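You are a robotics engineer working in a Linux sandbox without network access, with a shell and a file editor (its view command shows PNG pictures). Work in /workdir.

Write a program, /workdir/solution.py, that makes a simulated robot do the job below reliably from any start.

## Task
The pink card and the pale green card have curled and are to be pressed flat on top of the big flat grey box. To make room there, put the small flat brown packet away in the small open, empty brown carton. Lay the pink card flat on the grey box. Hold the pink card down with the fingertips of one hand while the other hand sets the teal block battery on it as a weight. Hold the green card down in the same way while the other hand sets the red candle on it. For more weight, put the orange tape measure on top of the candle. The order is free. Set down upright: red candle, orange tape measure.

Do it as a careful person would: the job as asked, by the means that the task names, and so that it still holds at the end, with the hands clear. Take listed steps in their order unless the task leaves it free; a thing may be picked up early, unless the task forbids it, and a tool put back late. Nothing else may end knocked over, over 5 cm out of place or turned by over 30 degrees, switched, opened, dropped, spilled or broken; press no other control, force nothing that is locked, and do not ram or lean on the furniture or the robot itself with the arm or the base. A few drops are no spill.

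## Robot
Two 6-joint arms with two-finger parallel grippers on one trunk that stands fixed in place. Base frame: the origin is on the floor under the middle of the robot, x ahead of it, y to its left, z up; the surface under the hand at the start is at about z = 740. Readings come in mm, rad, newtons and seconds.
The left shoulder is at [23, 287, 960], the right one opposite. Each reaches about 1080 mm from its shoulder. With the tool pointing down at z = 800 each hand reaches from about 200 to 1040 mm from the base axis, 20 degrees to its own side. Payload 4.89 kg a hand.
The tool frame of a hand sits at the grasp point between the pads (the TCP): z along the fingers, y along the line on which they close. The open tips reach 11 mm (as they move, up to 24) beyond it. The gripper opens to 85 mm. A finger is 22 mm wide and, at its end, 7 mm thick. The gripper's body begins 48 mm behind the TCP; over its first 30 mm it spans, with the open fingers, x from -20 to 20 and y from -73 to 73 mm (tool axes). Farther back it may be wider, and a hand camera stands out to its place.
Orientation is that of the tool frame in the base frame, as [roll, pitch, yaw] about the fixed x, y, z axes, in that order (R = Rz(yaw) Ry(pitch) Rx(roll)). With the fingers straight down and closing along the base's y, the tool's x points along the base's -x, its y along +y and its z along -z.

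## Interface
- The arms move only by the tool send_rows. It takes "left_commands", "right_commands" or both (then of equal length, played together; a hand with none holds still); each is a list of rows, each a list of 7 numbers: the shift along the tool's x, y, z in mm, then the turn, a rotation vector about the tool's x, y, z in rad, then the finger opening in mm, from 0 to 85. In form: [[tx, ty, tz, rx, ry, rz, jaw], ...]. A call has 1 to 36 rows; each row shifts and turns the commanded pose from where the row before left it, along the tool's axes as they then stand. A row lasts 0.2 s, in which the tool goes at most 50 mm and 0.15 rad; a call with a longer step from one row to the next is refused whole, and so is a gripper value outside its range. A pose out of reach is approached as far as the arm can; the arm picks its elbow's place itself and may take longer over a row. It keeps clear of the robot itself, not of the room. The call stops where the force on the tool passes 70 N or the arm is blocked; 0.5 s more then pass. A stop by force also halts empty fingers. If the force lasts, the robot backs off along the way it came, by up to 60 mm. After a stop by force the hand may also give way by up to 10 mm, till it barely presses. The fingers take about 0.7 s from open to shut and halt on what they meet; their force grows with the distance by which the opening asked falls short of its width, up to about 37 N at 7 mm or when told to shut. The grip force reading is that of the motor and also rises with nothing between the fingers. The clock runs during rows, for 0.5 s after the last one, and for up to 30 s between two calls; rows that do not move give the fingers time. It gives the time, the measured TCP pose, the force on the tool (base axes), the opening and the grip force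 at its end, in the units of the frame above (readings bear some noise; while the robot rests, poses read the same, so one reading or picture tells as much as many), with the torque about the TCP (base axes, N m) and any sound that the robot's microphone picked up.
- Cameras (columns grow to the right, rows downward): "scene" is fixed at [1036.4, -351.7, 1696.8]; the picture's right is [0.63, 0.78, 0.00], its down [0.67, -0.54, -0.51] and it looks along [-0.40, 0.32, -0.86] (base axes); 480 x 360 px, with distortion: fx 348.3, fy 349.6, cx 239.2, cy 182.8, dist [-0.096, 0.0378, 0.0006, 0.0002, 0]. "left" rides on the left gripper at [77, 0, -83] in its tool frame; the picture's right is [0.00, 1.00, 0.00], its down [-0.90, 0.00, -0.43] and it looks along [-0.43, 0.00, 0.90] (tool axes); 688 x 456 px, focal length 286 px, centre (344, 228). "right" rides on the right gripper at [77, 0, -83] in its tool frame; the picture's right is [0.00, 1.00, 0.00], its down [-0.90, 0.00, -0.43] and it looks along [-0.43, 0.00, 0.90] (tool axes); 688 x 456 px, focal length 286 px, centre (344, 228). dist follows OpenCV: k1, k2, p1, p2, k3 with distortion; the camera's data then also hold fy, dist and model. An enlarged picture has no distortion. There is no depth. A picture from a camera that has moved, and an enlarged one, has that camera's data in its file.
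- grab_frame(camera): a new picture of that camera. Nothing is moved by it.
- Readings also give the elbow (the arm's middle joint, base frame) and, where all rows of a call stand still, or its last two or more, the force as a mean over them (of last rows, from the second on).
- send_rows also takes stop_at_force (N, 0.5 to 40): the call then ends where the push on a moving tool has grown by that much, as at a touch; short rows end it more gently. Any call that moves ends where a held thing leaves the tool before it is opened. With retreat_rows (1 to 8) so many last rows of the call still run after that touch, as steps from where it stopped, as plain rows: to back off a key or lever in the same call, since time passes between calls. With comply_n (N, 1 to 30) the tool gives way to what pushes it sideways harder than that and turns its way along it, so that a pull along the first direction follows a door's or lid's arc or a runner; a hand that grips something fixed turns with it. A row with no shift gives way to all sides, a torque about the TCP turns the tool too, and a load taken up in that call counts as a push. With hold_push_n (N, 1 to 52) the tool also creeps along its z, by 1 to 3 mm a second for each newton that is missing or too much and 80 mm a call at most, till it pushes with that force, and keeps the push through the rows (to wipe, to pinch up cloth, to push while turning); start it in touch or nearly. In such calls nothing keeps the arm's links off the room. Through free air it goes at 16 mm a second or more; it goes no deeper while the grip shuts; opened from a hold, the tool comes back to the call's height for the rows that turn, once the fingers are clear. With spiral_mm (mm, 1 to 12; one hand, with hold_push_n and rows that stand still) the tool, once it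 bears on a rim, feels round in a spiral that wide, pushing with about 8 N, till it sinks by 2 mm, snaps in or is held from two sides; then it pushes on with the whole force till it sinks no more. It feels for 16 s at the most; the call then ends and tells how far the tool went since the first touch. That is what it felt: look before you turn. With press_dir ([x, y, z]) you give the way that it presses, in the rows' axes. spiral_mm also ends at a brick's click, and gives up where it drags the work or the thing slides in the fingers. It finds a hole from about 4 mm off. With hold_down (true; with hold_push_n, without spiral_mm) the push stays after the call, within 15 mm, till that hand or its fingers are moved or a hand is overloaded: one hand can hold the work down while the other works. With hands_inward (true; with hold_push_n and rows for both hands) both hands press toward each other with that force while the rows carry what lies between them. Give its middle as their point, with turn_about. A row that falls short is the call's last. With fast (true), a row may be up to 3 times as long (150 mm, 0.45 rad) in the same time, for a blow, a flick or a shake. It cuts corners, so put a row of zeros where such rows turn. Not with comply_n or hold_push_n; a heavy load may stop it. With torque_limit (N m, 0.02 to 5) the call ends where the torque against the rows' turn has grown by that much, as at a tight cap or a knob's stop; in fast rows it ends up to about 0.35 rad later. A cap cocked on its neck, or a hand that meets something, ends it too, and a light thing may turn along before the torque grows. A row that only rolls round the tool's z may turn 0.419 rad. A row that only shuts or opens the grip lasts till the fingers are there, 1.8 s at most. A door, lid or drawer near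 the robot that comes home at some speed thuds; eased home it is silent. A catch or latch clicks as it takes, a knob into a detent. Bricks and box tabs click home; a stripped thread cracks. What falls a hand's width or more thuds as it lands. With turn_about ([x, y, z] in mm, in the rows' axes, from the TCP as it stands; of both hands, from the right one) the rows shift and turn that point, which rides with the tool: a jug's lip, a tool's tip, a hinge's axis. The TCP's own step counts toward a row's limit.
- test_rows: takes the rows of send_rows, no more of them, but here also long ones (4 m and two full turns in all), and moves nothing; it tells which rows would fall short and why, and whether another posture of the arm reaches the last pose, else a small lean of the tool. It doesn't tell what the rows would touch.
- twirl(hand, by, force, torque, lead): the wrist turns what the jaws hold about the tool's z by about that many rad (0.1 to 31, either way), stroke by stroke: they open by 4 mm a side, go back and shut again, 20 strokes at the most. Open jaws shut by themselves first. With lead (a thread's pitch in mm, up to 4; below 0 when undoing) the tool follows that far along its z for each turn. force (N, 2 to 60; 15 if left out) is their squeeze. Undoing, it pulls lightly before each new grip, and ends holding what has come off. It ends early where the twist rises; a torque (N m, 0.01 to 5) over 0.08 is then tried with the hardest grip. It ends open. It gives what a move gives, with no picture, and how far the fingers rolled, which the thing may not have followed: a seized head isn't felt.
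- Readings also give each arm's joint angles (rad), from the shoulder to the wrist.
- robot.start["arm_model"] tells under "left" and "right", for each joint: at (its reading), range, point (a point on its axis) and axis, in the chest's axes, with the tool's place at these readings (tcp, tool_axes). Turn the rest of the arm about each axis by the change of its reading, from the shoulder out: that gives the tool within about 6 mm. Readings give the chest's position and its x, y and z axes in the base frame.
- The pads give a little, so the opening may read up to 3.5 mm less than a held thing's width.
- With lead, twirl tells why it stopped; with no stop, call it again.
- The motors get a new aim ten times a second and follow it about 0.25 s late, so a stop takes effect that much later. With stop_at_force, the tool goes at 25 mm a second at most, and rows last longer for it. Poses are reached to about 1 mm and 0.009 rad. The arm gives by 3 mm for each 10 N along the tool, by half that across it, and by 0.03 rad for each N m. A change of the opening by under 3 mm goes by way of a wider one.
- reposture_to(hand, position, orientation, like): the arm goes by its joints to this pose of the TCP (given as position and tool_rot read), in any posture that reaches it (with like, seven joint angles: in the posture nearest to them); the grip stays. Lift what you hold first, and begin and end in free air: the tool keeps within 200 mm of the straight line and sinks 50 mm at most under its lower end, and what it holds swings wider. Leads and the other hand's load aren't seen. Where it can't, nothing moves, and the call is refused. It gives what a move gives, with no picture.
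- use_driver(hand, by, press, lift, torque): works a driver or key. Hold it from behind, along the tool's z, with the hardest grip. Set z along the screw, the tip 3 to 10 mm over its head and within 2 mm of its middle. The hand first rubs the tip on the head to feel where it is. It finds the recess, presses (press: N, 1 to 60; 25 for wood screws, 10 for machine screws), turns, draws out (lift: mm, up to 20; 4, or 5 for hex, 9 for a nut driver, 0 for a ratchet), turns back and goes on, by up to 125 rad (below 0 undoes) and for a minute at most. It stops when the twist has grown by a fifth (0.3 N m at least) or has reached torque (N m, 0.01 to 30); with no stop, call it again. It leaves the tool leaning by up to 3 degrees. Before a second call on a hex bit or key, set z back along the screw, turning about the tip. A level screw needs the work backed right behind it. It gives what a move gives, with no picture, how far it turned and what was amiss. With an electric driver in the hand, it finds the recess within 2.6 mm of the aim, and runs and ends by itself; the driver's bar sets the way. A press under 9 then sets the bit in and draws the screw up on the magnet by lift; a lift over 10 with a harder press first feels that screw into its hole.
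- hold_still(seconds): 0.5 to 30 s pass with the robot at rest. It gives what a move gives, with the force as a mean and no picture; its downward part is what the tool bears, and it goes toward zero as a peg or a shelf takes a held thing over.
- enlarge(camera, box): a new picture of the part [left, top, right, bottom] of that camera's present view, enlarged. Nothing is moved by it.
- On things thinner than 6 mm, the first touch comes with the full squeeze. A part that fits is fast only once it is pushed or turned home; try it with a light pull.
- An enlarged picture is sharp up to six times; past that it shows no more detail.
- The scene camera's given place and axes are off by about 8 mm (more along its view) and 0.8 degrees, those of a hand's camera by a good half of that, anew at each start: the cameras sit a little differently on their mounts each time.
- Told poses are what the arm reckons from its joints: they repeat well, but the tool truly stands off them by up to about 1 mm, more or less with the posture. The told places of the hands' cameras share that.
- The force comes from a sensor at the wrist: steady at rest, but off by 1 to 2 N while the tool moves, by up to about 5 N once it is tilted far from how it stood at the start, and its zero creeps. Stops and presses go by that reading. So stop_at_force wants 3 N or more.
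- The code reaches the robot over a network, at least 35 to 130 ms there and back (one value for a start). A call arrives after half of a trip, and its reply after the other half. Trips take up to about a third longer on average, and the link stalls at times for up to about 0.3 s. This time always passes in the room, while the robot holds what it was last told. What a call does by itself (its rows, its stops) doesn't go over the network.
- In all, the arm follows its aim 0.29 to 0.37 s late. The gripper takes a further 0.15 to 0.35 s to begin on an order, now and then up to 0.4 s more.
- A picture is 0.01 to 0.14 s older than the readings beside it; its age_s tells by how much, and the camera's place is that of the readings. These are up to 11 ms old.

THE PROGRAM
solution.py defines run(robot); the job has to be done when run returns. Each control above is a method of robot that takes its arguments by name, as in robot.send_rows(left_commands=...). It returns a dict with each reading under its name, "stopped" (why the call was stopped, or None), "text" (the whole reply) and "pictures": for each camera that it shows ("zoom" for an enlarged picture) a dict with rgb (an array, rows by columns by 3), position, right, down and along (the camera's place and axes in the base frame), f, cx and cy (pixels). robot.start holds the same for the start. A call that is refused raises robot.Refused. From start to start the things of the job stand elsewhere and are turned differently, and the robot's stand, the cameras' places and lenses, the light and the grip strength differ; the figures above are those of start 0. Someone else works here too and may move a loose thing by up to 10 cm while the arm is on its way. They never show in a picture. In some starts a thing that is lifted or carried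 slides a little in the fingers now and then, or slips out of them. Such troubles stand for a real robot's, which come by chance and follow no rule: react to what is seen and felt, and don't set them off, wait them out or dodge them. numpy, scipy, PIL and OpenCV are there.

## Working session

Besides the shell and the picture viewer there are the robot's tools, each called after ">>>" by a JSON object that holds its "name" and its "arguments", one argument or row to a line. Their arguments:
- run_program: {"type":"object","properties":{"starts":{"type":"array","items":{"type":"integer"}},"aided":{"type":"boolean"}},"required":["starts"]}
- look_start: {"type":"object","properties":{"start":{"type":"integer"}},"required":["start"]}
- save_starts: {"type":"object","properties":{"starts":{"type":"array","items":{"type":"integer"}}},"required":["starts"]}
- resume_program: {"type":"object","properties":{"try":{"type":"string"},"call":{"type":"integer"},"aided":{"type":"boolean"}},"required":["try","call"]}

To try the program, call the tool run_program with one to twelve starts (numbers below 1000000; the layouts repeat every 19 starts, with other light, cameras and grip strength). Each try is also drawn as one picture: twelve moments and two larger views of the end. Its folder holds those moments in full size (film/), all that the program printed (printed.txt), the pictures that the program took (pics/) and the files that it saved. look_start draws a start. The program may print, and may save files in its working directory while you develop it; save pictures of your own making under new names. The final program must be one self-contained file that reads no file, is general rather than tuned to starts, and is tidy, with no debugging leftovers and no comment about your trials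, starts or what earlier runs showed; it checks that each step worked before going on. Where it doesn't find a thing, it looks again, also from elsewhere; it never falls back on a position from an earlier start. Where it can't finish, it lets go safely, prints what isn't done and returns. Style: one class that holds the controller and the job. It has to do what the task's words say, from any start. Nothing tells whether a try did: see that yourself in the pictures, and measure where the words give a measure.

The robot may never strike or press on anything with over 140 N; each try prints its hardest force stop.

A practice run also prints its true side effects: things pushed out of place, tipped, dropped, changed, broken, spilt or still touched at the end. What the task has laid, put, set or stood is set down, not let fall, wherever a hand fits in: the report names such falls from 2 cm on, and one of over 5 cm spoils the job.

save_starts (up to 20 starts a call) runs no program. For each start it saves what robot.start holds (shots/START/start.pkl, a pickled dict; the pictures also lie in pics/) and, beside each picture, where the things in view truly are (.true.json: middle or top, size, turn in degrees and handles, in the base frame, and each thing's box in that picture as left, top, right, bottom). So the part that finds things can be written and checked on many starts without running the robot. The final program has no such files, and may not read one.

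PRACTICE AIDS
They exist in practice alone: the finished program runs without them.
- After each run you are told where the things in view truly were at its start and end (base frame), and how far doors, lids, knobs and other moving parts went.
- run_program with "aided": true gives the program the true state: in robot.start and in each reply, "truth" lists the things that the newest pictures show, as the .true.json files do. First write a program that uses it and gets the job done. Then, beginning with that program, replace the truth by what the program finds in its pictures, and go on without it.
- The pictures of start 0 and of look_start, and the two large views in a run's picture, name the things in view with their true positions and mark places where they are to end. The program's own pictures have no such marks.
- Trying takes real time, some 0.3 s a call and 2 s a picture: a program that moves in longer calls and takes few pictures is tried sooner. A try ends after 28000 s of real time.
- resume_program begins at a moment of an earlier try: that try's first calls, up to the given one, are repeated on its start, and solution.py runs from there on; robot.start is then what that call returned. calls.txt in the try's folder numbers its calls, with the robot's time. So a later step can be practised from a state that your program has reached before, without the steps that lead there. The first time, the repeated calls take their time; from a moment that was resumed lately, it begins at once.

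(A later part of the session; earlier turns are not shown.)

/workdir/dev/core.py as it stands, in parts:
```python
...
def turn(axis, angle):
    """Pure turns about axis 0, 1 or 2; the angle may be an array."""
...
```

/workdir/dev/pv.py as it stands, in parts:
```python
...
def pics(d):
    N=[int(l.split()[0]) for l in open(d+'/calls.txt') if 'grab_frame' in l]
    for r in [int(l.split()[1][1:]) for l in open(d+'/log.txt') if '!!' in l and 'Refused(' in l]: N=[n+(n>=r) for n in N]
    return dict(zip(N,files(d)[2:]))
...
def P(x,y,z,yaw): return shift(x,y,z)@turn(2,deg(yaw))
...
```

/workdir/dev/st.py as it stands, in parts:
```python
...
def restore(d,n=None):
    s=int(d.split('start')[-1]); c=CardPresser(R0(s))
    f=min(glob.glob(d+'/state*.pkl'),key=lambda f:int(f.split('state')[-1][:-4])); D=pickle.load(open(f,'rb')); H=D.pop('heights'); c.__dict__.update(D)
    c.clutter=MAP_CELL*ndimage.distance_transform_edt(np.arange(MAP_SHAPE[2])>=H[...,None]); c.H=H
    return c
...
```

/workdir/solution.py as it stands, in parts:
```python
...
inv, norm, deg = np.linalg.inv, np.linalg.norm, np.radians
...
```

```bash
cd /workdir; cat dev/tail.py; echo ------; cat dev/pv.py; echo ------; cat dev/off.py; echo -----; cat dev/st.py; echo -----; cat dev/lg.sh; echo ----; cat dev/build.sh; echo ----; cat dev/ed.py; cat dev/t8.py
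```

```text
# ---- development logging
import time as _time, pickle as _pickle, traceback as _tb
np.set_printoptions(precision=2, suppress=True, linewidth=200)
_NAMES = {'packet': 'flat packet', 'pink card': 'index card', 'green card': 'green index card', 'battery': 'teal nine volt battery', 'candle': 'red pillar candle', 'tape measure': 'orange tape measure'}
_LOG = open('log.txt', 'w')
_STATE = dict(depth=0, calls=0, truth={})


def _fmt(a):
    if isinstance(a, np.ndarray) and a.shape == (4, 4):
        return '<%s y%.0f z%s>' % (a[:3, 3].round(1).tolist(), np.degrees(np.arctan2(a[1, 0], a[0, 0])), a[:3, 2].round(2).tolist())
    if isinstance(a, np.ndarray): return str(a) if a.size <= 6 else 'A'
    if isinstance(a, (float, np.floating)): return '%.2f' % a
    if isinstance(a, (list, tuple)): return '[' + ','.join(_fmt(x) for x in a[:8]) + ']' if not (a and isinstance(a[0], dict)) else '%dv' % len(a)
    if isinstance(a, dict) or callable(a): return '.'
    return str(a)


def _log(c, *a):
    print('%6.1f #%-3d %s%s' % (c.reading['time'], _STATE['calls'], ' ' * _STATE['depth'], ' '.join(map(str, a))), file=_LOG, flush=True)


def _wrap(name, after=None, quiet=False):
    inner = getattr(CardPresser, name)

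    def outer(c, *a, **k):
        if not quiet: _log(c, name, *[_fmt(x) for x in a])
        _STATE['depth'] += 1
        try: r = inner(c, *a, **k)
        except Exception as ex:
            if not getattr(ex, 'told', 0): _log(c, '!!', name, repr(ex), '' if isinstance(ex, RuntimeError) else _tb.format_exc()); ex.told = 1
            raise
        finally: _STATE['depth'] -= 1
        if after: _log(c, '=' + name, after(c, a, r))
        return r
    setattr(CardPresser, name, outer)


def _true(n):
    t = _STATE['truth'].get(_NAMES.get(n))
    return ' TRUE %s y%s t%s' % (t.get('centre'), t.get('yaw'), t.get('tilt')) if t else ''


def _hand(c, h): return '%s %s gap %.1f F%s' % (h, _fmt(c.tool(h)), c.gap(h), c.reading[h + '_force'])


def _dump(c, a, r):
    _pickle.dump({k: v for k, v in c.__dict__.items() if k not in ('robot', 'reading', 'clutter')} | dict(heights=(c.clutter == 0).sum(2).astype(np.uint8)), open('state%d.pkl' % _STATE['calls'], 'wb'))
    return ' '.join(n + _fmt(p) for n, p in c.at.items()) + ' box' + _fmt(c.box) + ' carton' + _fmt(c.carton)


for _n in ('stow_packet', 'lay_card', 'weight_card', 'top_candle', 'take', 'carry', 'find', 'make_way', 'look_round', 'put_back', 'slide_card', 'inspect', 'work_on'):
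    if hasattr(CardPresser, _n): _wrap(_n)
_wrap('understand', _dump)
_wrap('settle', lambda c, a, r: _fmt(r), True)
_wrap('travel', lambda c, a, r: _hand(c, a[0]) + ' q%s' % c.joints(a[0]), True)
_wrap('watch', lambda c, a, r: r, True)
_wrap('track', lambda c, a, r: '%s %s %s' % (a[0], r, _fmt(c.at.get(a[0]))) + _true(a[0]) + ' ' + _STATE.get('scores', ''), True)
_wrap('check_grasp', lambda c, a, r: _fmt(c.tool(a[0]) @ inv(c.held[a[0]][1])) + _true(c.held[a[0]][0]) + ' ' + _STATE.get('scores', ''), True)
_wrap('refit', lambda c, a, r: _fmt(r), True)
_wrap('set_jaw', lambda c, a, r: '%s ' % _fmt(a[1]) + _hand(c, a[0]), True)
_wrap('touch_down', lambda c, a, r: _fmt(r) + ' ' + _hand(c, a[0]), True)
_wrap('hold_down', lambda c, a, r: _hand(c, a[0]), True)
_fit = CardPresser.fit


def _fit2(c, *a, **k):
    r = _fit(c, *a, **k); _STATE['scores'] = _fmt(r[1]); return r


CardPresser.fit = _fit2


class _Spy:
    def __init__(s, robot): s.r = robot; s.start = robot.start; s.Refused = robot.Refused

    def __getattr__(s, name):
        def call(**k):
            _STATE['calls'] += 1
            r = getattr(s.r, name)(**k)
            t = r.get('truth') or []
            for x in (t['things'] if isinstance(t, dict) else t): _STATE['truth'][x['name']] = x
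            if r.get('stopped') or 'sound' in r.get('text', '').lower() or 'thud' in r.get('text', ''): _log(s.c, '  stop:', r.get('stopped'), '|', [l for l in r['text'].split('\n') if 'sound' in l.lower() or 'thud' in l])
            if name != 'grab_frame': print(_STATE['calls'], name, {a: b for a, b in k.items() if 'commands' not in a}, r['text'].replace('\n', ' '), file=_TEXT, flush=True)
            return r
        return call


_TEXT = open('texts.txt', 'w')


def run(robot):
    spy = _Spy(robot); spy.c = c = CardPresser(spy)
    try: c.do_job()
    except Exception: print(_tb.format_exc())
    _log(c, 'end cpu', _time.process_time())
------
from st import *
import re
def pics(d):
    N=[int(l.split()[0]) for l in open(d+'/calls.txt') if 'grab_frame' in l]
    for r in [int(l.split()[1][1:]) for l in open(d+'/log.txt') if '!!' in l and 'Refused(' in l]: N=[n+(n>=r) for n in N]
    return dict(zip(N,files(d)[2:]))
def view_at(c,d,n):
    """view of call n with the arms as they stood"""
    last=None
    for l in open(d+'/texts.txt'):
        if int(l.split()[0])<n and 'left_position' in l: last=l
    for h in SIDE:
        for k in ('position','tool_rot','joint angles'): c.reading[h+'_'+k]=json.loads(re.search(h+'_'+k+r': (\[[^]]*\])',last)[1])
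        c.reading[h+'_finger_gap']=float(re.search(h+r'_finger_gap: ([-\d.]+)',last)[1])
    f=pics(d)[n]; return c.as_view(f.split('_')[-1],load(f))
def draw(c,v,name,poses,size=260,zoom=1.5):
    im=v['rgb'][:,:,::-1].copy(); im=np.clip(im*1.3,0,255).astype(np.uint8); im[v['free']==0]=im[v['free']==0]//2+(60,0,0)
    im=cv2.resize(im,None,fx=zoom,fy=zoom)
    for b in c.blobs(v,name): cv2.polylines(im,[((b+.5)*zoom).astype(np.int32)],True,(255,255,0),1)
    for p,col in zip(poses,((0,255,0),(255,0,255),(255,255,255))):
        cv2.polylines(im,[cv2.convexHull(((c.project(v,place(p,corners(name)))[0]+.5)*zoom).astype(np.int32))],True,col,1)
    m=c.project(v,poses[0][:3,3])[0]*zoom; im=cv2.copyMakeBorder(im,400,400,400,400,0); x,y=np.clip((m+400-size/2).astype(int),0,np.array(im.shape[1::-1])-size)
    return im[y:y+size,x:x+size]
def sheet(ims,cols,f='a.png'):
    ims=ims+[ims[0]*0]*(-len(ims)%cols); cv2.imwrite(f,np.vstack([np.hstack(ims[i:i+cols]) for i in range(0,len(ims),cols)]))
def P(x,y,z,yaw): return shift(x,y,z)@turn(2,deg(yaw))
if __name__=='__main__':
    ims=[]
    for s,n,name,p in [(30,45,'packet',P(863,193,839,-94)),(30,44,'packet',P(863,193,839,-94)),(30,51,'packet',P(863,193,839,-94)),(31,144,'tape measure',P(566,-199,774,-72)),(31,150,'tape measure',P(566,-199,774,-72)),(33,137,'tape measure',P(705,-577,774,75)),(35,210,'tape measure',P(692,147,990,72)),(35,211,'tape measure',P(692,147,990,72))]:
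        d='../runs/008_start%d'%s; c=restore(d); ims.append(draw(c,view_at(c,d,n),name,[p],330))
    sheet(ims,4)
------
import sys,time,glob,json,pickle; sys.path[:0]=['/workdir','/workdir/dev']
import numpy as np,cv2
import core as S
from core import *
from truth import truth,start
np.set_printoptions(precision=2,suppress=True,linewidth=200)
NAMES={'packet':'flat packet','pink card':'index card','green card':'green index card','battery':'teal nine volt battery','candle':'red pillar candle','tape measure':'orange tape measure'}
def load(p):
    d=json.load(open(p+'.json')); d={k:np.array(v) if isinstance(v,list) else v for k,v in d.items()}
    d['rgb']=cv2.imread(p+'.png')[:,:,::-1].copy(); return d
class R0:
    def __init__(s,n): s.start=start(n%19)
CAM=np.eye(4); CAM[:3]=np.array([[0,1,0],[-.9026,0,-.4306],[-.4306,0,.9026],[77.6,.4,-83]]).T
def set_tool(c,h,T,gap=85):
    c.reading[h+'_position']=T[:3,3].copy(); c.reading[h+'_tool_rot']=Rotation.from_matrix(T[:3,:3]).as_euler('xyz')
    q=c.solve(h,T); q=q if np.isfinite(q).all() else c.solve(h,T,-1)
    c.reading[h+'_joint angles']=np.insert(q,2,0); c.reading[h+'_finger_gap']=gap
def toolof(p):
    T=np.eye(4); T[:3]=np.stack([p[k] for k in ('right','down','along','position')],1); return T@inv(CAM)
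def files(d): return [f[:-4] for f in sorted(glob.glob(d+'/pics/*.png')) if 'scene' not in f and 'zoom' not in f]
def survey_views(c,d,first=2):
    F=files(d)[first:first+20]; V=[]
    for a in range(0,20,2):
        P={f.split('_')[-1]:load(f) for f in F[a:a+2]}
        for h,p in P.items(): set_tool(c,h,toolof(p))
        V+=[c.as_view(h,p) for h,p in P.items()]
    return V
def true_poses(s):
    T=truth(s%19); out={}
    for n,m in NAMES.items():
        t=T[m]; out[n]=shift(*t['centre'])@turn(2,deg(t['yaw']+(90 if n=='tape measure' else 0)))
    out['pink card']=out['pink card']@turn(1,deg(7)); out['green card'][2,3]=830.5; out['battery'][2,3]=748.5
    t=T['box of napkin rings']; out['box']=shift(*t['centre'][:2],830)@turn(2,deg(t['yaw']))
    p=out['pink card'][:3,3]; out['carton']=shift(p[0]+125,p[1]-260,840)@turn(2,np.pi/2)
    return out
def err(P,Q,sym=180):
    a=np.degrees(np.arctan2(P[1,0],P[0,0])-np.arctan2(Q[1,0],Q[0,0]))
    return '%s %.0f'%((P[:3,3]-Q[:3,3]).round(0).astype(int).tolist(),(a+90)%180-90)
def report(c,s):
    T=true_poses(s); A=dict(c.at,box=c.box,carton=c.carton)
    print(s,' | '.join(n[:5]+' '+(err(A[n],T[n]) if A.get(n) is not None else 'MISSING') for n in T), 'tilt',A['pink card'][:3,2] if 'pink card' in A else '')
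-----
from off import *
def restore(d,n=None):
    s=int(d.split('start')[-1]); c=CardPresser(R0(s))
    f=min(glob.glob(d+'/state*.pkl'),key=lambda f:int(f.split('state')[-1][:-4])); D=pickle.load(open(f,'rb')); H=D.pop('heights'); c.__dict__.update(D)
    c.clutter=MAP_CELL*ndimage.distance_transform_edt(np.arange(MAP_SHAPE[2])>=H[...,None]); c.H=H
    return c
def why(c,hand,pose,gap,things=None,touch=False):
    out=[]
    for f in (1,-1):
        q=c.solve(hand,pose,f)
        if not np.isfinite(q).all(): out.append('unreach'); continue
        low,high=c.limits[hand].T
        b=c.balls(hand,q,gap); m=b[7:-PADS if touch else None]; cl,kn=c.room(m,things)
        size=np.clip(m[:,3],4,45); t1=(size/8-cl)/(6+size/3); t2=(np.minimum(.75*size-4.5,10)-kn)/(.6+size/4)
        out.append('q%s slack %.2f risk %.2f clutter#%d %.0f@%s known#%d %.0f@%s'%(q,np.minimum(q-low,high-q).min(),c.risk(hand,q[None],gap,things,touch=touch)[0],t1.argmax()+7-ARM,cl[t1.argmax()],m[t1.argmax()].round(),t2.argmax()+7-ARM,kn[t2.argmax()],m[t2.argmax()].round()))
    return out
def explain(c,hand,ways,gap,things,top=3,touch=False):
    for f in (1,-1):
        q=c.solve(hand,ways,f); low,high=c.limits[hand].T
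        ok=np.flatnonzero(np.isfinite(q).all((0,2))&(np.minimum(q-low,high-q).min((0,2))>0.05))
        if not len(ok): print(hand,f,'none in reach'); continue
        r=np.array([c.risk(hand,s[ok],gap,things,touch=touch) for s in q])
        for j in np.argsort(r.max(0))[:top]:
            i=ok[j]; k=r[:,j].argmax(); z=ways[k,i][:3,2]
            print(hand,f,i,'t%.0f y%.0f'%(np.degrees(np.arccos(min(1,-z[2]))),np.degrees(np.arctan2(z[1],z[0]))),'cu' if ways[k,i][2,0]>0 else '  ','step',k,why(c,hand,ways[k,i],gap,things,touch)[f<0])
def drawmap(c,f):
    im=cv2.applyColorMap(np.clip(c.H.astype(int)*5,0,255).astype(np.uint8),cv2.COLORMAP_TURBO); im=cv2.resize(im,None,fx=4,fy=4,interpolation=cv2.INTER_NEAREST)
    for p,z in c.solids(c.at):
        P=place(p,np.array(list(product((-.5,.5),repeat=3)))*z)[:,:2]; P=((P-MAP_ORIGIN[:2])/2+2)[:,::-1]
        cv2.polylines(im,[cv2.convexHull(P.astype(np.int32))],True,(255,255,255),1)
    cv2.imwrite(f,im[::-1,::-1])
-----
# usage: lg.sh dir from to   (call numbers)
awk -v a=$2 -v b=$3 '{n=substr($2,2)+0; if(n>=a&&n<=b)print}' /workdir/runs/$1/log.txt | sed -e 's/; the commanded pose.*|/ |/' -e 's/the force on the tool changed by as much as was asked/force/' -e 's/ z\[-\?0.0, -\?0.0, 1.0\]//g' -e 's/\([0-9]\)\.0\([],]\)/\1\2/g' -e 's/^ *[0-9.]* //' -e 's/  */ /g' -e 's/ F\[[^]]*\]//' | grep -v -e '=watch' -e '=settle 0' | cut -c1-${4:-170}
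----
cd /workdir/dev; if [ "$1" = final ]; then cp core.py ../solution.py; else cat core.py tail.py > ../solution.py; fi
----
class Ed:
    def __init__(s,p='/workdir/dev/core.py'): s.p=p; s.s=open(p).read()
    def rep(s,a,b):
        assert s.s.count(a)==1,(a,s.s.count(a)); s.s=s.s.replace(a,b)
    def between(s,a,b,new):
        assert s.s.count(a)==1,(a,s.s.count(a)); i=s.s.index(a); j=s.s.index(b,i+1); s.s=s.s[:i]+new+s.s[j:]
    def method(s,name,new):
        import re
        m=re.search(r'(    @staticmethod\n)?    def %s\(.*?\n\n(?=    (def |@|# ---)|\ndef run)'%name,s.s,re.S); s.s=s.s[:m.start()]+new.strip('\n')+('\n\n' if new.strip() else '')+s.s[m.end():]
    def save(s): open(s.p,'w').write(s.s); compile(s.s,s.p,'exec')
from pv import *
def crops(d,name,pose,lo,hi,k,minpx=0):
    c=restore(d); out=[]
    for n,f in pics(d).items():
        if lo<=n<=hi:
            p=json.load(open(f+'.json')); v=dict(pose=np.eye(4),lens=np.array([[p['f'],0,p['cx']],[0,p['f'],p['cy']],[0,0,1]])); v['pose'][:3]=np.stack([p[k] for k in ('right','down','along','position')],1)
            px,z=c.project(v,pose[:3,3]); ray=v['pose'][:3,3]-pose[:3,3]; ray/=norm(ray)
            if z>50 and 40<px[0]<650 and 40<px[1]<400: out.append((z*(0.5+ray[2]**3),n,f,px,z))
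    ims=[]
    for _,n,f,px,z in sorted(out)[:k]:
        r=int(60*286/z); im=cv2.copyMakeBorder(cv2.imread(f+'.png'),300,300,300,300,0); x,y=(px+300).astype(int)
        im=cv2.resize(im[y-r:y+r,x-r:x+r],(200,200),interpolation=cv2.INTER_CUBIC); im=np.clip(im*1.25,0,255).astype(np.uint8); cv2.putText(im,str(n),(2,14),0,.5,(255,255,255)); ims.append(im)
    return ims+[np.zeros((200,200,3),np.uint8)]*(k-len(ims))
if __name__=='__main__':
    R='../runs/008_start'
    sheet(crops(R+'33','tape measure',P(589,-232,931,0),260,312,7)+crops(R+'36','tape measure',P(735,-138,935,0),205,305,7)+crops(R+'34','tape measure',P(848,-248,774,0),0,130,7)+crops(R+'37','candle',P(614,215,770,0),113,135,7),7)
```

```bash
cd /workdir; ls runs; ls runs/008_start37 | head -40; ls runs/008_start37/pics | head -70; cat dev/fake.py
```

```text
002_start0
003_start11
003_start13
003_start14
003_start8
004_start1
004_start13
004_start16
005_start0
005_start1
005_start9
006_start1
006_start11
006_start13
006_start2
006_start3
006_start4
006_start5
006_start8
007_start2
008_start23
008_start25
008_start26
008_start27
008_start29
008_start30
008_start31
008_start33
008_start34
008_start35
008_start36
008_start37
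009_start34
calls.txt
film
film.png
log.txt
pics
printed.txt
solution.py
state260.pkl
state33.pkl
texts.txt
000_left.json
000_left.png
000_right.json
000_right.png
000_scene.json
000_scene.png
002_left.json
002_left.png
003_right.json
003_right.png
005_left.json
005_left.png
006_right.json
006_right.png
008_left.json
008_left.png
009_right.json
009_right.png
012_left.json
012_left.png
013_right.json
013_right.png
015_left.json
015_left.png
016_right.json
016_right.png
019_left.json
019_left.png
020_right.json
020_right.png
022_left.json
022_left.png
023_right.json
023_right.png
025_left.json
025_left.png
026_right.json
026_right.png
029_left.json
029_left.png
030_right.json
030_right.png
032_left.json
032_left.png
033_right.json
033_right.png
035_left.json
035_left.png
036_right.json
036_right.png
039_left.json
039_left.png
040_right.json
040_right.png
048_right.json
048_right.png
050_right.json
050_right.png
058_right.json
058_right.png
060_right.json
060_right.png
063_right.json
063_right.png
071_right.json
071_right.png
081_right.json
081_right.png
091_right.json
091_right.png
from off import *
import traceback
def room_points(src=16):
    M=pickle.load(open(f'/workdir/dev/M{src}.pkl','rb')); P=M['P']; P=P[P[:,2]>780]
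    K=[(M['box']@shift(z=-45),BOX,26),(M['box'],(270,230,50),20)]+[(p,THINGS[n]['size'],26) for n,p in M['at'].items() if n!='pink card']
    for p,z,m in K: P=P[box_distance(P,p,z)>m]
    return P-true_poses(src)['pink card'][:3,3]*(1,1,0)
ROOM=None
class Fake:
    class Refused(Exception): pass
    def __init__(s,n):
        s.start=start(n%19); s.q={h:np.delete(s.start[h+'_joint angles'],2) for h in SIDE}; s.jaw={h:85. for h in SIDE}; s.t=0; s.c=None
        s.log=[]; s.high={}; s.fr=99; s.worst=(999,); s.arms=(999,)
        cx,cy=true_poses(n)['pink card'][:2,3]
        s.obs=[(n_,shift(cx+x,cy+y,740+z[2]/2)@turn(2,deg(a)),z) for n_,x,y,z,a in [('tower',192,-512,(180,416,377),-89),('monitor',535,-145,(385,60,380),-87),('sewing',166,696,(400,126,305),-86),('tin',16,0,(88,88,103),0)]]
    def reply(s,stopped=None):
        r={'stopped':stopped}
        for h in SIDE:
            T=CardPresser.links(h,s.q[h])[-1]; r[h+'_position']=T[:3,3]; r[h+'_tool_rot']=Rotation.from_matrix(T[:3,:3]).as_euler('xyz')
            r[h+'_joint angles']=np.insert(s.q[h],2,0); r[h+'_finger_gap']=s.gap(h)
        return r
    def gap(s,h):
        j=s.jaw[h]
        return j+14.5 if round(j,3) in (45,11,21,30) else 2.3 if j==0 else j
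    def check(s):
        B={h:s.c.balls(h,s.q[h],s.gap(h))[7:] for h in SIDE}
        for h in SIDE:
            for n,p,z in s.obs:
                d=(box_distance(B[h][:,:3],p,z)-B[h][:,3])
                if n=='tin': d=d+10
                b=B[h][d.argmin()]; s.worst=min(s.worst,(round(d.min()),n,h,int(d.argmin())+7,round(s.t))+((b[:3].round().tolist(),round(float(s.c.room(b[None])[0][0])) if s.c.clutter is not None else 0,[f.name for f in traceback.extract_stack()[3:-3]][-4:]) if d.min()<8 else ()))
        for h in SIDE:
            if s.c.held[h]:
                p=(CardPresser.links(h,s.q[h])[-1]@inv(s.c.held[h][1]))[:3,3]; n=s.c.held[h][0][:3]; s.high[n]=max(s.high.get(n,0),int(p[2]-740)); s.fr=min(s.fr,int(p[0]-s.c.front))
        d=ball_distance(B['left'],B['right']).min()
        if d<s.arms[0]: s.arms=(round(d),round(s.t),[f.name for f in traceback.extract_stack()[3:-4]][-4:] if d<8 else '')
    def send_rows(s,left_commands=None,right_commands=None,**o):
        for h,R in (('left',left_commands),('right',right_commands)):
            if R is None: continue
            T=CardPresser.links(h,s.q[h])[-1]; assert len(R)<=36
            for r in R:
                r=np.array(r); assert norm(r[:3])<=50 and norm(r[3:6])<=.15,r
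                T=T@screw(r[:6]); s.jaw[h]=r[6]
                Q=np.array([CardPresser.solve(h,T,f) for f in (1,-1)]); d=np.nan_to_num(np.abs(Q-s.q[h]).max(1),nan=99)
                if d.min()>.5: print('  JUMP',h,d,s.q[h]); return s.reply('short')
                s.q[h]=Q[d.argmin()]; s.t+=max(.2,norm(r[:3])/25 if 'stop_at_force' in o else 0); s.check()
        s.t+=.6; return s.reply()
    def hold_still(s,seconds): s.t+=seconds; return s.reply()
    def reposture_to(s,hand,position,orientation,like):
        s.q[hand]=np.delete(like,2); s.t+=2; s.log.append('REPOSTURE'); return s.reply()
class Dry(CardPresser):
    def survey(s):
        global ROOM
        if ROOM is None: ROOM=room_points(int(__import__("os").environ.get("SRC",16)))
        s.robot.c=s
        if s.clutter is not None: s.robot.log.append('RESURVEY'); s.look_round(); return
        T=true_poses(s.n); s.box=T.pop('box'); s.carton=T.pop('carton'); s.at=T; s.centre=T['pink card'][:2,3]+(0,100); s.front=min(p[0,3] for p in T.values())-20
        P=ROOM+T['pink card'][:3,3]*(1,1,0); cells=(P-MAP_ORIGIN)/MAP_CELL
        s.snap=lambda h:{'pose':s.tool(h)@CAM}
        s.look_round()
        s.build_map(P[((cells>(1,1,5))&(cells<np.subtract(MAP_SHAPE,(1,1,8)))).all(1)])
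    def track(s,name,views): return True
    def refit(s,pose,*a): return pose
    def check_grasp(s,*a): pass
    def touch_down(s,hand,goal,**k): s.line(hand,goal,4,stop_at_force=4); return 0.
    def approach(s,choose,ways,look,alone=False):
        def ch():
            r=choose()
            if r:
                T=s.links(r[0],r[2][1])[-1]; z=T[:3,2]
                s.robot.log.append('%s(t%.0f y%.0f%s%s)'%(r[0][0].upper(),np.degrees(np.arccos(min(1,-z[2]))),np.degrees(np.arctan2(z[1],z[0])) if z[2]>-.999 else 0,' F' if r[2][0,4]<0 else '',(' cu' if T[2,0]>.1 else '')+(' D%.1f'%s.daring if s.daring>1 else '')))
            return r
        return super().approach(ch,ways,look,alone)
def go(n,cls=Dry):
    r=Fake(n); c=cls(r); c.n=n; t=time.time()
    try: c.do_job()
    except Exception: traceback.print_exc()
    print(n,'cpu %.0f rt %.0f'%(time.time()-t,r.t),r.worst,r.arms,list(r.high.values()),r.fr,' '.join(x for x in r.log if __import__('os').environ.get('V') or 'D' in x or 'SURV' in x),flush=True)
    return c
if __name__=='__main__':
    for n in sys.argv[1:]: go(int(n))
```

```bash
cd /workdir; bash dev/lg.sh 008_start36 0 400 200 | head -150; head -c 1500 runs/008_start36/pics/050_*.json; ls runs/008_start36/pics | grep true | head
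```

```text
#3 look_round
#33 understand 20v
#33 =understand packet<[611.4, -63.5, 839] y92> pink card<[435.2, -103.2, 852.6] y0 z[0.08, -0.03, 1]> green card<[734.8, -128, 830.5] y93> battery<[419.2, 358.4, 748.5] y-90> candle<[537.8, 288.7, 77
#33 work_on packet . 0
#33 stow_packet
#33 take packet .
#34 =travel right <[610.2, -3.8, 897.2] y-88 z[0.02, -0.5, -0.86]> gap 85.0 q[ 0.6 0.75 1.16 1.61 2.01 -0.93]
#36 =track packet True <[652.5, -16.5, 839] y97> TRUE [650, -16, 839] y-83.0 t0 [0.96]
#39 =track packet True <[677.1, 8.8, 839] y96> TRUE [672, 9, 839] y-84.0 t0 [0.90]
#42 =track packet True <[677, 8.9, 839] y96> TRUE [672, 9, 839] y-84.0 t0 [0.90]
#42 =settle 97.68
#43 =travel right <[670.5, 67.9, 896.7] y-84 z[0.05, -0.5, -0.87]> gap 85.0 q[ 0.64 1. 0.7 1.42 2.01 -0.97]
#45 =track packet True <[672.6, 8.3, 839] y97> TRUE [672, 9, 839] y-84.0 t0 [0.94]
#45 =settle 4.45
#48 =set_jaw 45.00 right <[668.7, 43.7, 854.2] y-83 z[0.07, -0.49, -0.87]> gap 60.3
#49 carry right . .
#50 =travel right <[551.2, -372.1, 959.1] y-10 z[-0.39, -0.36, -0.85]> gap 60.3 q[ 0. 0.33 1.66 1.55 1.94 -2.96]
#51 =refit <[560, -360, 840] y90>
#51 =settle 4.00
#54 stop: stopped in row 11 (right hand): force | []
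#54 =touch_down -0.42 right <[553.1, -368.1, 833.2] y-9 z[-0.39, -0.37, -0.84]> gap 60.3
#55 =set_jaw 85.00 right <[553.1, -368.1, 833.2] y-9 z[-0.39, -0.37, -0.84]> gap 84.7
#57 =refit <[560, -358, 840] y90>
#57 work_on pink card . 0
#57 lay_card
#57 find pink card
#58 =travel right <[393.2, -77.6, 999.1] y-30 z[0, -0.01, -1]> gap 84.7 q[ 0.52 -0.01 1.96 1.94 1.58 -2.09]
#59 =track pink card True <[461.9, -108.4, 841.8] y102 z[-0.11, -0.82, 0.56]> TRUE [435, -100, 852] y0.0 t7 [0.71]
#60 =travel right <[464.3, -112, 969.3] y-60 z[-0.22, 0.36, -0.91]> gap 85.0 q[ 0.18 0.1 1.95 1.88 1.16 -1.95]
#61 =track pink card True <[466.8, -105.8, 807.4] y99 z[-0.14, -0.74, 0.65]> TRUE [435, -100, 852] y0.0 t7 [0.89,0.50]
#61 take pink card . .
#61 make_way right A
#63 =travel left <[534.7, -50.2, 886.5] y139 z[-0.75, -0.36, -0.55]> gap 25.2 q[ 0.35 0.84 1.13 1.16 0.93 -0.4 ]
#64 =travel right <[360.8, -105.7, 919.5] y-0 z[0.43, -0, -0.9]> gap 84.7 q[ 0.64 -0.05 2.42 2.73 1.83 -2.55]
#65 =track pink card True <[436.8, -99.8, 854.7] y-0 z[0.13, 0, 0.99]> TRUE [435, -100, 852] y0.0 t7 [0.98]
#65 =track pink card True <[436.4, -100.6, 851.9] y-0 z[0.09, -0.02, 1]> TRUE [435, -100, 852] y0.0 t7 [0.63,0.64,0.98]
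#65 find pink card
#66 =travel right <[393.4, -75.2, 999.4] y-30 z[-0, 0, -1]> gap 85.0 q[ 0.52 -0.01 1.96 1.94 1.57 -2.1 ]
#67 =track pink card False <[436.4, -100.6, 851.9] y-0 z[0.09, -0.02, 1]> TRUE [435, -100, 852] y0.0 t7 []
#68 =travel right <[385.3, -129.6, 1096.7] y-150 z[0.36, 0.21, -0.91]> gap 84.7 q[ 0.38 -0.4 2.17 2.19 1.51 -0.13]
#69 =track pink card True <[436, -101.6, 852.1] y0 z[0.07, -0.07, 0.99]> TRUE [435, -100, 852] y0.0 t7 [0.12,0.96]
#70 =travel left <[477.7, -77.6, 970.4] y30 z[-0.61, -0.36, -0.7]> gap 84.7 q[ 0.44 0.57 1.33 1.38 0.95 -2.35]
#71 =track pink card True <[435.6, -99.7, 853.2] y0 z[0.09, 0.01, 1]> TRUE [435, -100, 852] y0.0 t7 [0.11,0.94,0.96]
#73 =travel right <[436.3, -168.7, 992.6] y-90 z[0.01, 0.71, -0.7]> gap 84.7 q[-0.15 -0.18 2.29 1.98 0.79 -1.77]
#74 =track pink card True <[435.3, -101.3, 851.9] y-1 z[0.09, 0, 1]> TRUE [435, -100, 852] y0.0 t7 [0.88]
#74 =track pink card True <[435.7, -100.7, 851.9] y0 z[0.09, -0.01, 1]> TRUE [435, -100, 852] y0.0 t7 [0.12,0.96,0.93,0.88]
#74 =settle 31.48
#77 =travel left <[333, -37.2, 862.5] y-125 z[0.82, -0.57, -0.06]> gap 24.9 q[ 0.92 0.43 2.38 1.18 -1.87 -1.51]
#78 =travel right <[494.5, -134.4, 990.7] y-30 z[-0.61, 0.35, -0.71]> gap 84.7 q[ 0.11 0.37 1.54 1.23 1.14 -2.67]
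#79 =track pink card True <[390.3, -35.2, 740.5] y-90> TRUE [435, -100, 852] y0.0 t7 [0.74]
#79 =track pink card True <[435.8, -100.6, 851.7] y0 z[0.09, -0, 1]> TRUE [435, -100, 852] y0.0 t7 [0.47,0.13]
#82 =set_jaw -15.00 left <[365, -60.1, 858.6] y-125 z[0.82, -0.57, -0.06]> gap 2.3
#83 carry left . .
#84 =travel left <[537.6, 8.7, 944] y-107 z[0.87, -0.27, -0.41]> gap 2.3 q[ 0.6 0.33 1.86 0.19 -1.85 -1.45]
#85 =travel right <[693.8, -17.4, 1025.3] y-120 z[-0, -0, -1]> gap 84.7 q[ 0.39 0.63 1.04 1.66 1.57 -0.67]
#86 =refit <[671.1, -59.3, 830] y2>
#86 =check_grasp <[609.9, -6.3, 909.3] y21 z[0.4, -0.13, 0.91]> TRUE [611, -6, 912] y20.0 t23 [0.96]
#86 =track green card True <[735.7, -127.2, 830.5] y92> TRUE [736, -126, 830] y-87.0 t90 [0.95]
#86 =settle 2.83
#89 =set_jaw 20.00 left <[542.2, 12.5, 897.5] y-108 z[0.87, -0.28, -0.41]> gap 20.0
#92 find pink card
#92 make_way left [[ 0.49 0.61 1.18 1.8 1.57 -0.56]]
#95 =travel right <[638.8, 39.7, 977.5] y-120 z[0, -0.01, -1]> gap 84.7 q[ 0.49 0.62 1.18 1.79 1.58 -0.55]
#96 =track pink card False <[614.1, -3.4, 830.5] y20> TRUE [616, -4, 831] y17.0 t0 [0.11]
#97 =travel right <[494, -73.4, 1040] y-150 z[0.61, 0.35, -0.71]> gap 84.7 q[ 0.39 -0.04 2.28 3.02 1.47 -0.1 ]
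#98 =track pink card True <[616.6, -4.1, 830.5] y17> TRUE [616, -4, 831] y17.0 t0 [0.12,0.95]
#98 work_on battery . 0
#98 weight_card battery
#98 take battery .
#101 =travel left <[418, 368.4, 816.1] y90 z[-0, -0.13, -0.99]> gap 50.8 q[-0.33 0.03 2.51 2.5 1.45 -1.89]
#103 =track battery True <[418.7, 359.6, 748.5] y-90> TRUE [420, 360, 748] y-90.0 t0 [0.97]
#103 =settle 1.25
#106 =set_jaw 11.00 left <[419, 361.8, 768.2] y89 z[0, -0.14, -0.99]> gap 26.1
#107 find pink card
#108 =travel right <[659.8, 21.6, 977.4] y-150 z[-0, 0, -1]> gap 85.0 q[ 0.45 0.63 1.16 1.78 1.57 -0.07]
#109 =track pink card True <[615.7, -4.3, 830.5] y16> TRUE [616, -4, 831] y17.0 t0 [0.96]
#110 =travel right <[567.8, -18.4, 908.7] y176 z[0.5, -0.02, -0.86]> gap 0.0 q[0.57 0.42 1.92 2.78 1.87 0.57]
#112 =track pink card True <[615.9, -3, 830.5] y17> TRUE [616, -4, 831] y17.0 t0 [0.96]
#112 =settle 1.28
#115 stop: stopped in row 8 (right hand): force | []
#115 =touch_down 1.62 right <[567.5, -16.5, 859.2] y176 z[0.5, -0.03, -0.87]> gap 0.0
#116 =hold_down right <[567.5, -16.2, 858.6] y176 z[0.5, -0.03, -0.86]> gap 0.0
#116 carry left . . A
#117 =travel left <[629.3, 0.1, 904.7] y16 z[-0.12, -0.04, -0.99]> gap 26.1 q[ 0.41 0.63 1.33 1.87 1.48 -2.45]
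#118 =check_grasp <[629.7, 0.4, 873.6] y-163 z[-0.66, -0.19, 0.73]> TRUE [628, 0, 885] y-164.0 t0 [0.94]
#119 =travel left <[642, 17.1, 908] y47 z[-0.53, -0.57, -0.63]> gap 26.1 q[ 0.18 0.78 1.17 1.36 0.86 -2.37]
#120 =check_grasp <[630.2, 4.9, 896.3] y-133 z[0.65, 0.68, 0.34]> TRUE [632, 6, 895] y-134.0 t43 [0.91]
#121 =travel left <[630.3, 3.4, 903.7] y-133 z[-0.23, -0.24, -0.94]> gap 26.1 q[0.33 0.63 1.35 1.83 1.26 1.12]
#122 =check_grasp <[627.9, 0.8, 867.5] y47> TRUE [626, -1, 885] y47.0 t27 [0.95]
#123 =travel left <[630.3, 3.3, 921.1] y-133 z[-0.23, -0.24, -0.94]> gap 26.1 q[0.33 0.62 1.33 1.79 1.26 1.12]
#124 =check_grasp <[627.6, 0.4, 885] y47> TRUE [625, -1, 903] y47.0 t27 [0.98]
#127 =touch_down None left <[629.2, 3.8, 868.2] y-133 z[-0.22, -0.24, -0.94]> gap 26.1
#129 !! weight_card RuntimeError('the battery met nothing on its way down') 
#129 work_on battery . 1
#129 weight_card battery
#129 take battery .
#129 find pink card
#129 make_way left [[0.42 0.6 1.2 1.8 1.57 0.42]]
#131 =travel right <[666.4, -3.5, 977.4] y180 z[-0, -0, -1]> gap 84.7 q[0.42 0.61 1.2 1.8 1.57 0.42]
#132 =track pink card True <[617.5, -3.1, 830.5] y17> TRUE [617, -3, 831] y17.0 t0 [0.79]
#133 =travel right <[564.6, -15.2, 906.9] y166 z[0.63, -0.14, -0.76]> gap 0.0 q[0.65 0.48 1.93 2.91 2.09 0.75]
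#135 =track pink card True <[617.2, -3.1, 830.5] y17> TRUE [617, -3, 831] y17.0 t0 [0.94]
#138 stop: stopped in row 8 (right hand): force | []
#138 =touch_down 1.78 right <[564.6, -15.1, 858.5] y167 z[0.63, -0.14, -0.77]> gap 0.0
#139 =hold_down right <[564.6, -14.8, 857.9] y167 z[0.63, -0.15, -0.77]> gap 0.0
#139 carry left . . A
#140 =travel left <[633.1, 1.4, 920.6] y-163 z[-0.32, -0.09, -0.94]> gap 26.1 q[0.37 0.71 1.14 1.58 1.37 0.63]
#141 =check_grasp <[626.8, -0.8, 900.2] y17 z[0.44, 0.13, 0.89]> TRUE [627, 0, 902] y17.0 t27 [0.99]
#142 =travel left <[632.1, 1.8, 905.8] y17 z[-0.14, -0.04, -0.99]> gap 26.1 q[ 0.41 0.64 1.31 1.84 1.48 -2.44]
#143 =check_grasp <[627.4, 0.7, 884.8] y-163 z[0.01, -0, 1]> TRUE [630, 2, 886] y-163.0 t0 []
#146 stop: stopped in row 12 (left hand): force | []
#146 =touch_down -0.50 left <[633, 1.8, 860] y16 z[-0.13, -0.05, -0.99]> gap 26.1
#147 =set_jaw 51.10 left <[632.9, 1.8, 860.1] y16 z[-0.13, -0.05, -0.99]> gap 50.8
#151 =track battery True <[630, 2.6, 839.4] y-164> TRUE [631, 2, 841] y-164.0 t0 [0.92,0.73]
#151 =track pink card True <[616.7, -2.7, 830.5] y17> TRUE [617, -3, 831] y17.0 t0 [0.96,0.92]
#151 work_on candle . 0
#151 weight_card candle
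#151 take candle .
#151 make_way left A
#153 =travel right <[558.1, 264.3, 855.9] y130 z[-0.24, 0.29, -0.93]> gap 85.0 q[0.67 0.95 0.94 1.88 1.18 1.54]
#155 =track candle True <[537.3, 290, 775] y0> TRUE [539, 290, 775] y-85.0 t0 [0.87,0.93]
#155 =settle 1.33
#158 =set_jaw 45.00 right <[539.6, 287.7, 785.9] y130 z[-0.24, 0.29, -0.93]> gap 59.7
#159 find green card
#160 =travel left <[686.2, -127.1, 976.7] y0 z[0, 0, -1]> gap 84.7 q[ 0.56 0.89 0.71 1.59 1.57 -2.58]
#161 =track green card False <[735.7, -127.2, 830.5] y92> TRUE [736, -126, 830] y-87.0 t90 [0.60]
#161 make_way right [[ 0.41 0.56 1.16 2.08 1.32 -0.59]]
#161 make_way left None
#162 make_way right [[ 0.41 0.56 1.16 2.08 1.32 -0.59]]
#164 =travel left <[705, -74.9, 1074.6] y120 z[0.21, -0.36, -0.91]> gap 84.7 q[ 0.41 0.56 1.16 2.08 1.32 -0.59]
#165 =track green card True <[734.1, -126.3, 830.5] y93> TRUE [736, -126, 830] y-87.0 t90 [0.60,0.98]
#166 =travel left <[732.5, -72, 906.2] y83 z[-0.07, -0.64, -0.77]> gap 0.0 q[ 0.28 0.81 1.23 2.17 0.88 -1.36]
#168 =track green card True <[734.8, -127.3, 830.5] y93> TRUE [736, -126, 830] y-87.0 t90 [0.97,0.97]
#168 =settle 1.15
#171 stop: stopped in row 9 (left hand): force | []
#171 =touch_down -0.42 left <[732.7, -72.2, 856.3] y83 z[-0.08, -0.64, -0.76]> gap 0.0
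#172 =hold_down left <[732.6, -72.1, 855.8] y83 z[-0.08, -0.64, -0.76]> gap 0.0
#172 carry right . . A
#173 =travel right <[736.6, -142.3, 921.7] y103 z[-0.08, 0.37, -0.92]> gap 59.7 q[0.08 0.62 1.35 1.92 1.18 1.42]
#174 =check_grasp <[735.7, -139.3, 910.7] y-27> TRUE [736, -140, 911] y-112.0 t0 [0.99]
#177 stop: stopped in row 12 (right hand): force | []
#177 =touch_down -0.46 right <[736.6, -143.6, 876.5] y103 z[-0.08, 0.37, -0.93]> gap 59.7
#178 =set_jaw 84.70 right <[736.4, -143.6, 876.7] y103 z[-0.08, 0.37, -0.93]> gap 84.7
#182 =track candle True <[734.5, -141.2, 865.8] y-27> TRUE [736, -141, 866] y-112.0 t0 [0.92]
#182 =track green card True <[735.4, -127.8, 830.5] y93> TRUE [736, -126, 830] y-87.0 t90 [0.82,0.97]
#182 work_on tape measure . 0
#182 top_candle
#182 take tape measure .
#183 =travel right <[814.2, -246.3, 861.7] y81 z[-0, 0.01, -1]> gap 84.7 q[0.05 0.79 1.18 1.97 1.57 1.77]
#185 =track tape measure False <[814.1, -246.3, 774] y-8> TRUE [811, -245, 774] y63.0 t0 [0.63]head: cannot open 'runs/008_start36/pics/050_*.json' for reading: No such file or directory
```

```bash
cd /workdir/dev; cat > cases.py <<'EOF'
from pv import *
import os
def parse_pose(s):
    m=re.match(r'<\[([^]]*)\] y(-?\d+) z\[([^]]*)\]>',s); p=np.array(eval(m[1])); y=deg(float(m[2])); z=np.array(eval(m[3]),float); z/=norm(z)
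    h=np.array([np.cos(y),np.sin(y),0]); x=h-np.array([0,0,1])*(h@z)/(z[2] if abs(z[2])>1e-3 else 1e-3); x/=norm(x)
    T=np.eye(4); T[:3,:3]=np.stack([x,np.cross(z,x),z],1); T[:3,3]=p; return T
def cases(d):
    """(kind, name, call, picture calls, true pose, tilt, others, told pose)"""
    N=sorted(pics(d)); out=[]; at={}; s=int(d.split('start')[-1]); c=restore(d); at=dict(c.at); seen=set(); taking=None
    for l in open(d+'/log.txt'):
        w=l.split()
        if len(w)<3 or not w[1].startswith('#'): continue
        n=int(w[1][1:])
        m=re.search(r' take (.*?) \.',l)
        if m: taking=m[1]
        if '=set_jaw' in l and taking and float(w[3])<50 and float(w[3])!=20: at.pop(taking,None); heldn=taking; taking=None
        m=re.search(r'=(track|check_grasp) (.*?) ?(True|False)? ?(<.*>|None) TRUE \[(.*?)\] y(\S+) t(\S+) (\S+)',l)
        if not m: continue
        name=m[2] if m[1]=='track' else heldn
        yaw=float(m[6])+(90 if name=='tape measure' else 0); tilt=float(m[7]) if m[7]!='None' else 0
        T=P(*eval(m[5]),yaw)
        if 'card' in name and (tilt>80 or tilt<1): tilt=0; T[2,3]=830.5 if abs(T[2,3]-830)<3 else T[2,3]
        elif name=='pink card' and tilt<10: T=T@turn(1,deg(tilt))
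        if name=='battery' and tilt==0 and abs(T[2,3]-748)<2: T[2,3]=748.5
        ps=[]; k=n
        while k in N: ps.append(k); k-=1
        if (n,name) not in seen and ps: out.append(dict(d=d,kind=m[1],name=name,n=n,pics=ps[::-1],true=T,tilt=tilt,others={a:b for a,b in at.items() if a!=name},told=parse_pose(m[4]) if m[4]!='None' else None,ok=m[3],score=m[8]))
        seen.add((n,name))
        if m[1]=='track': at[name]=T
    return out
RUNS=sorted(glob.glob('/workdir/runs/006_*')+glob.glob('/workdir/runs/008_*'))
if __name__=='__main__':
    C=[x for d in RUNS for x in cases(d)]; pickle.dump(C,open('cases.pkl','wb'))
    from collections import Counter
    print(len(C),Counter((x['kind'],x['name']) for x in C))
    for x in C:
        e=norm(x['told'][:3,3]-x['true'][:3,3]) if x['told'] is not None else -1
        if x['ok']=='False' or e>5: print(x['d'][-11:],x['kind'][:5],x['name'][:6],x['n'],x['ok'],'%.0f'%e,x['score'],end=' | ')
EOF
python3 cases.py
```

```text
861 Counter({('track', 'pink card'): 218, ('track', 'candle'): 155, ('track', 'tape measure'): 136, ('track', 'green card'): 130, ('track', 'battery'): 74, ('track', 'packet'): 48, ('check_grasp', 'tape measure'): 30, ('check_grasp', 'battery'): 28, ('check_grasp', 'pink card'): 21, ('check_grasp', 'candle'): 21})
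/006_start1 track pink c 51 True 6 [0.98] | /006_start1 track candle 161 False 1 [0.53] | /006_start1 track candle 163 False 1 [0.65] | 006_start11 track candle 113 True 17 [0.96,0.33] | 006_start11 track pink c 257 True 8 [0.98] | 006_start11 track pink c 259 True 5 [0.99] | 006_start11 track pink c 261 True 5 [0.99] | 006_start11 track pink c 268 True 7 [0.99] | 006_start13 check pink c 69 None 5 [0.93] | /006_start2 track pink c 61 True 5 [0.98] | /006_start2 track candle 198 False 1 [0.46] | /006_start3 track pink c 53 True 6 [0.99] | /006_start3 track pink c 60 True 6 [0.99] | /006_start3 check pink c 70 None 6 [0.91] | /006_start3 check batter 100 None 18 [0.90] | /006_start3 check batter 104 None 9 [0.93] | /006_start3 track green  169 False 1 [0.61,0.26] | /006_start4 check pink c 73 None 5 [0.91] | /006_start4 track tape m 139 True 13 [0.71] | /006_start4 track tape m 142 True 13 [0.72] | /006_start4 track tape m 145 True 8 [0.79] | /006_start4 track tape m 148 True 8 [0.79] | /006_start4 check tape m 157 None 10 [0.60,0.84] | /006_start4 track candle 169 False 1 [0.46] | /006_start5 track green  129 False 2 [0.17,0.18] | /006_start5 track candle 175 False 1 [0.53] | /006_start5 track candle 177 False 1 [0.62] | /006_start5 track tape m 179 True 80 [0.64] | /006_start8 track pink c 69 True 5 [0.99] | /006_start8 track pink c 120 True 6 [0.99] | /006_start8 track pink c 125 True 6 [0.99] | 008_start23 track pink c 54 True 120 [0.34,0.55] | 008_start23 track pink c 56 False 120 [0.45] | 008_start23 track pink c 58 True 33 [0.80,0.35] | 008_start23 track pink c 60 False 33 [] | 008_start23 check pink c 75 None 6 [0.93] | 008_start25 track pink c 58 True 6 [0.99] | 008_start25 track batter 103 True 8 [0.78] | 008_start25 track tape m 142 False 169 [] | 008_start25 track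 tape m 145 False 169 [0.56] | 008_start25 track tape m 147 False 169 [0.56] | 008_start25 track candle 202 False 3 [] | 008_start25 track candle 204 False 3 [0.65] | 008_start25 track candle 206 False 3 [0.65,0.62] | 008_start25 track tape m 208 False 3 [] | 008_start26 track pink c 51 True 5 [0.99] | 008_start26 check batter 93 None 10 [0.98] | 008_start26 check batter 110 None 7 [0.97] | 008_start26 track tape m 151 True 13 [0.73] | 008_start26 track tape m 154 True 13 [0.70] | 008_start26 check tape m 162 None 14 [0.76] | 008_start26 track candle 174 False 1 [0.38] | 008_start26 track tape m 176 True 83 [0.72] | 008_start26 track candle 201 False 1 [] | 008_start26 track candle 203 False 1 [0.63] | 008_start26 track candle 205 False 1 [0.64,0.60] | 008_start26 track tape m 207 False 3 [] | 008_start27 check pink c 66 None 8 [0.87] | 008_start27 track green  66 False 3 [] | 008_start27 track batter 96 False 793 [] | 008_start27 track batter 98 False 793 [] | 008_start27 track batter 100 False 793 [0.58] | 008_start27 track green  281 True 126 [0.66] | 008_start27 track green  332 True 149 [0.50] | 008_start29 track pink c 51 True 5 [0.97] | 008_start29 track green  64 False 1 [] | 008_start29 track candle 151 False 1 [0.34] | 008_start29 track candle 153 False 1 [0.64] | 008_start30 track packet 36 True 11 [0.60,0.94] | 008_start30 track packet 45 True 14 [0.79] | 008_start30 track packet 48 True 14 [0.81] | 008_start30 track packet 57 True 14 [0.80] | 008_start30 track packet 60 True 14 [0.80] | 008_start30 track packet 65 True 13 [0.82] | 008_start30 track packet 68 True 14 [0.80] | 008_start30 track packet 77 True 14 [0.80] | 008_start30 track packet 80 True 14 [0.80] | 008_start30 track tape m 270 True 9 [0.68] | 008_start30 track tape m 273 True 9 [0.75] | 008_start30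 track tape m 276 True 10 [0.69] | 008_start30 track candle 297 False 1 [] | 008_start30 track tape m 300 False 0 [] | 008_start31 track packet 36 True 32 [0.84] | 008_start31 check pink c 75 None 6 [0.93] | 008_start31 track tape m 144 True 17 [0.69] | 008_start31 track tape m 147 True 17 [0.69] | 008_start31 track tape m 159 True 20 [0.66] | 008_start31 track tape m 162 True 20 [0.65] | 008_start31 track tape m 167 True 18 [0.66] | 008_start31 track tape m 170 True 18 [0.66] | 008_start31 track tape m 190 True 12 [0.71] | 008_start31 track tape m 193 True 16 [0.68] | 008_start31 track candle 226 False 1 [0.47] | 008_start31 track candle 228 False 1 [0.63] | 008_start31 track candle 230 False 1 [0.63,0.42] | 008_start31 track tape m 232 True 78 [0.65] | 008_start33 check pink c 66 None 29 [0.83] | 008_start33 track tape m 167 True 77 [0.67] | 008_start33 track tape m 172 True 7 [0.76] | 008_start33 track tape m 175 True 9 [0.73] | 008_start33 check tape m 183 None 10 [0.85,0.72] | 008_start33 track candle 195 False 1 [0.49] | 008_start33 track tape m 197 True 76 [0.63] | 008_start33 track tape m 232 True 81 [0.72,0.71] | 008_start33 track tape m 235 True 81 [0.82] | 008_start33 track batter 272 False 64 [] | 008_start33 track candle 274 False 2 [0.34] | 008_start33 track candle 276 False 2 [0.63] | 008_start33 track candle 278 False 2 [0.63,0.35] | 008_start33 track tape m 280 True 5 [0.86] | 008_start33 check batter 301 None 10 [0.97] | 008_start34 track pink c 50 True 6 [0.99] | 008_start34 check pink c 66 None 7 [0.90] | 008_start34 check batter 96 None 7 [] | 008_start35 track green  160 False 2 [] | 008_start35 check tape m 203 None 9 [0.91,0.91] | 008_start35 track candle 203 False 2 [0.58] | 008_start35 check tape m 211 None 9 [0.68,0.87] | 008_start35 check tape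 m 215 None 10 [0.72,0.86] | 008_start35 check tape m 223 None 10 [0.71,0.87] | 008_start35 track tape m 237 True 9 [0.92] | 008_start35 track tape m 240 True 9 [0.73,0.92] | 008_start35 check tape m 248 None 15 [0.92,0.98] | 008_start35 track candle 318 False 3 [0.49] | 008_start35 track candle 321 False 3 [0.64] | 008_start35 track candle 323 False 3 [0.64,0.62] | 008_start36 track packet 39 True 5 [0.90] | 008_start36 track packet 42 True 5 [0.90] | 008_start36 track pink c 59 True 30 [0.71] | 008_start36 track pink c 61 True 55 [0.89,0.50] | 008_start36 track pink c 67 False 2 [] | 008_start36 track pink c 79 True 136 [0.74] | 008_start36 track pink c 96 False 2 [0.11] | 008_start36 check batter 118 None 12 [0.94] | 008_start36 check batter 122 None 18 [0.95] | 008_start36 check batter 124 None 18 [0.98] | 008_start36 track green  161 False 1 [0.60] | 008_start36 track tape m 185 False 3 [0.63] | 008_start36 track candle 213 True 160 [0.69,0.75] | 008_start36 track tape m 213 True 73 [0.16] | 008_start36 track candle 218 True 160 [0.51,0.74] | 008_start36 track candle 221 True 161 [0.88] | 008_start36 track candle 224 True 159 [0.87] | 008_start36 track candle 231 True 135 [] | 008_start36 track green  276 False 2 [0.62] | 008_start36 track green  281 False 1 [0.69] | 008_start36 check candle 287 None 45 [] | 008_start36 track candle 300 False 1 [0.37] | 008_start37 track pink c 52 True 6 [0.99] | 008_start37 track pink c 60 True 6 [0.99] | 008_start37 check pink c 68 None 9 [] | 008_start37 track candle 115 False 164 [0.46] | 008_start37 track candle 118 False 164 [0.46] | 008_start37 track candle 120 False 164 [0.40,0.03] | 008_start37 track candle 155 True 7 [0.70] | 008_start37 check candle 172 None 9 [] | 008_start37 track candle 180 True 8 [0.82] | 008_start37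 track tape m 183 True 6 [0.17,0.83] | 008_start37 check tape m 191 None 6 [0.68,0.92] | 008_start37 track candle 191 True 7 [0.42,0.78] | 008_start37 check tape m 195 None 5 [0.61,0.92] | 008_start37 track candle 195 True 8 [0.37,0.77] | 008_start37 check tape m 203 None 5 [0.71,0.92] | 008_start37 track candle 203 True 7 [0.35,0.77] | 008_start37 check tape m 221 None 7 [0.67,0.94] | 008_start37 track candle 221 True 7 [0.66,0.71] | 008_start37 track tape m 228 True 71 [0.72,0.55] | 
```

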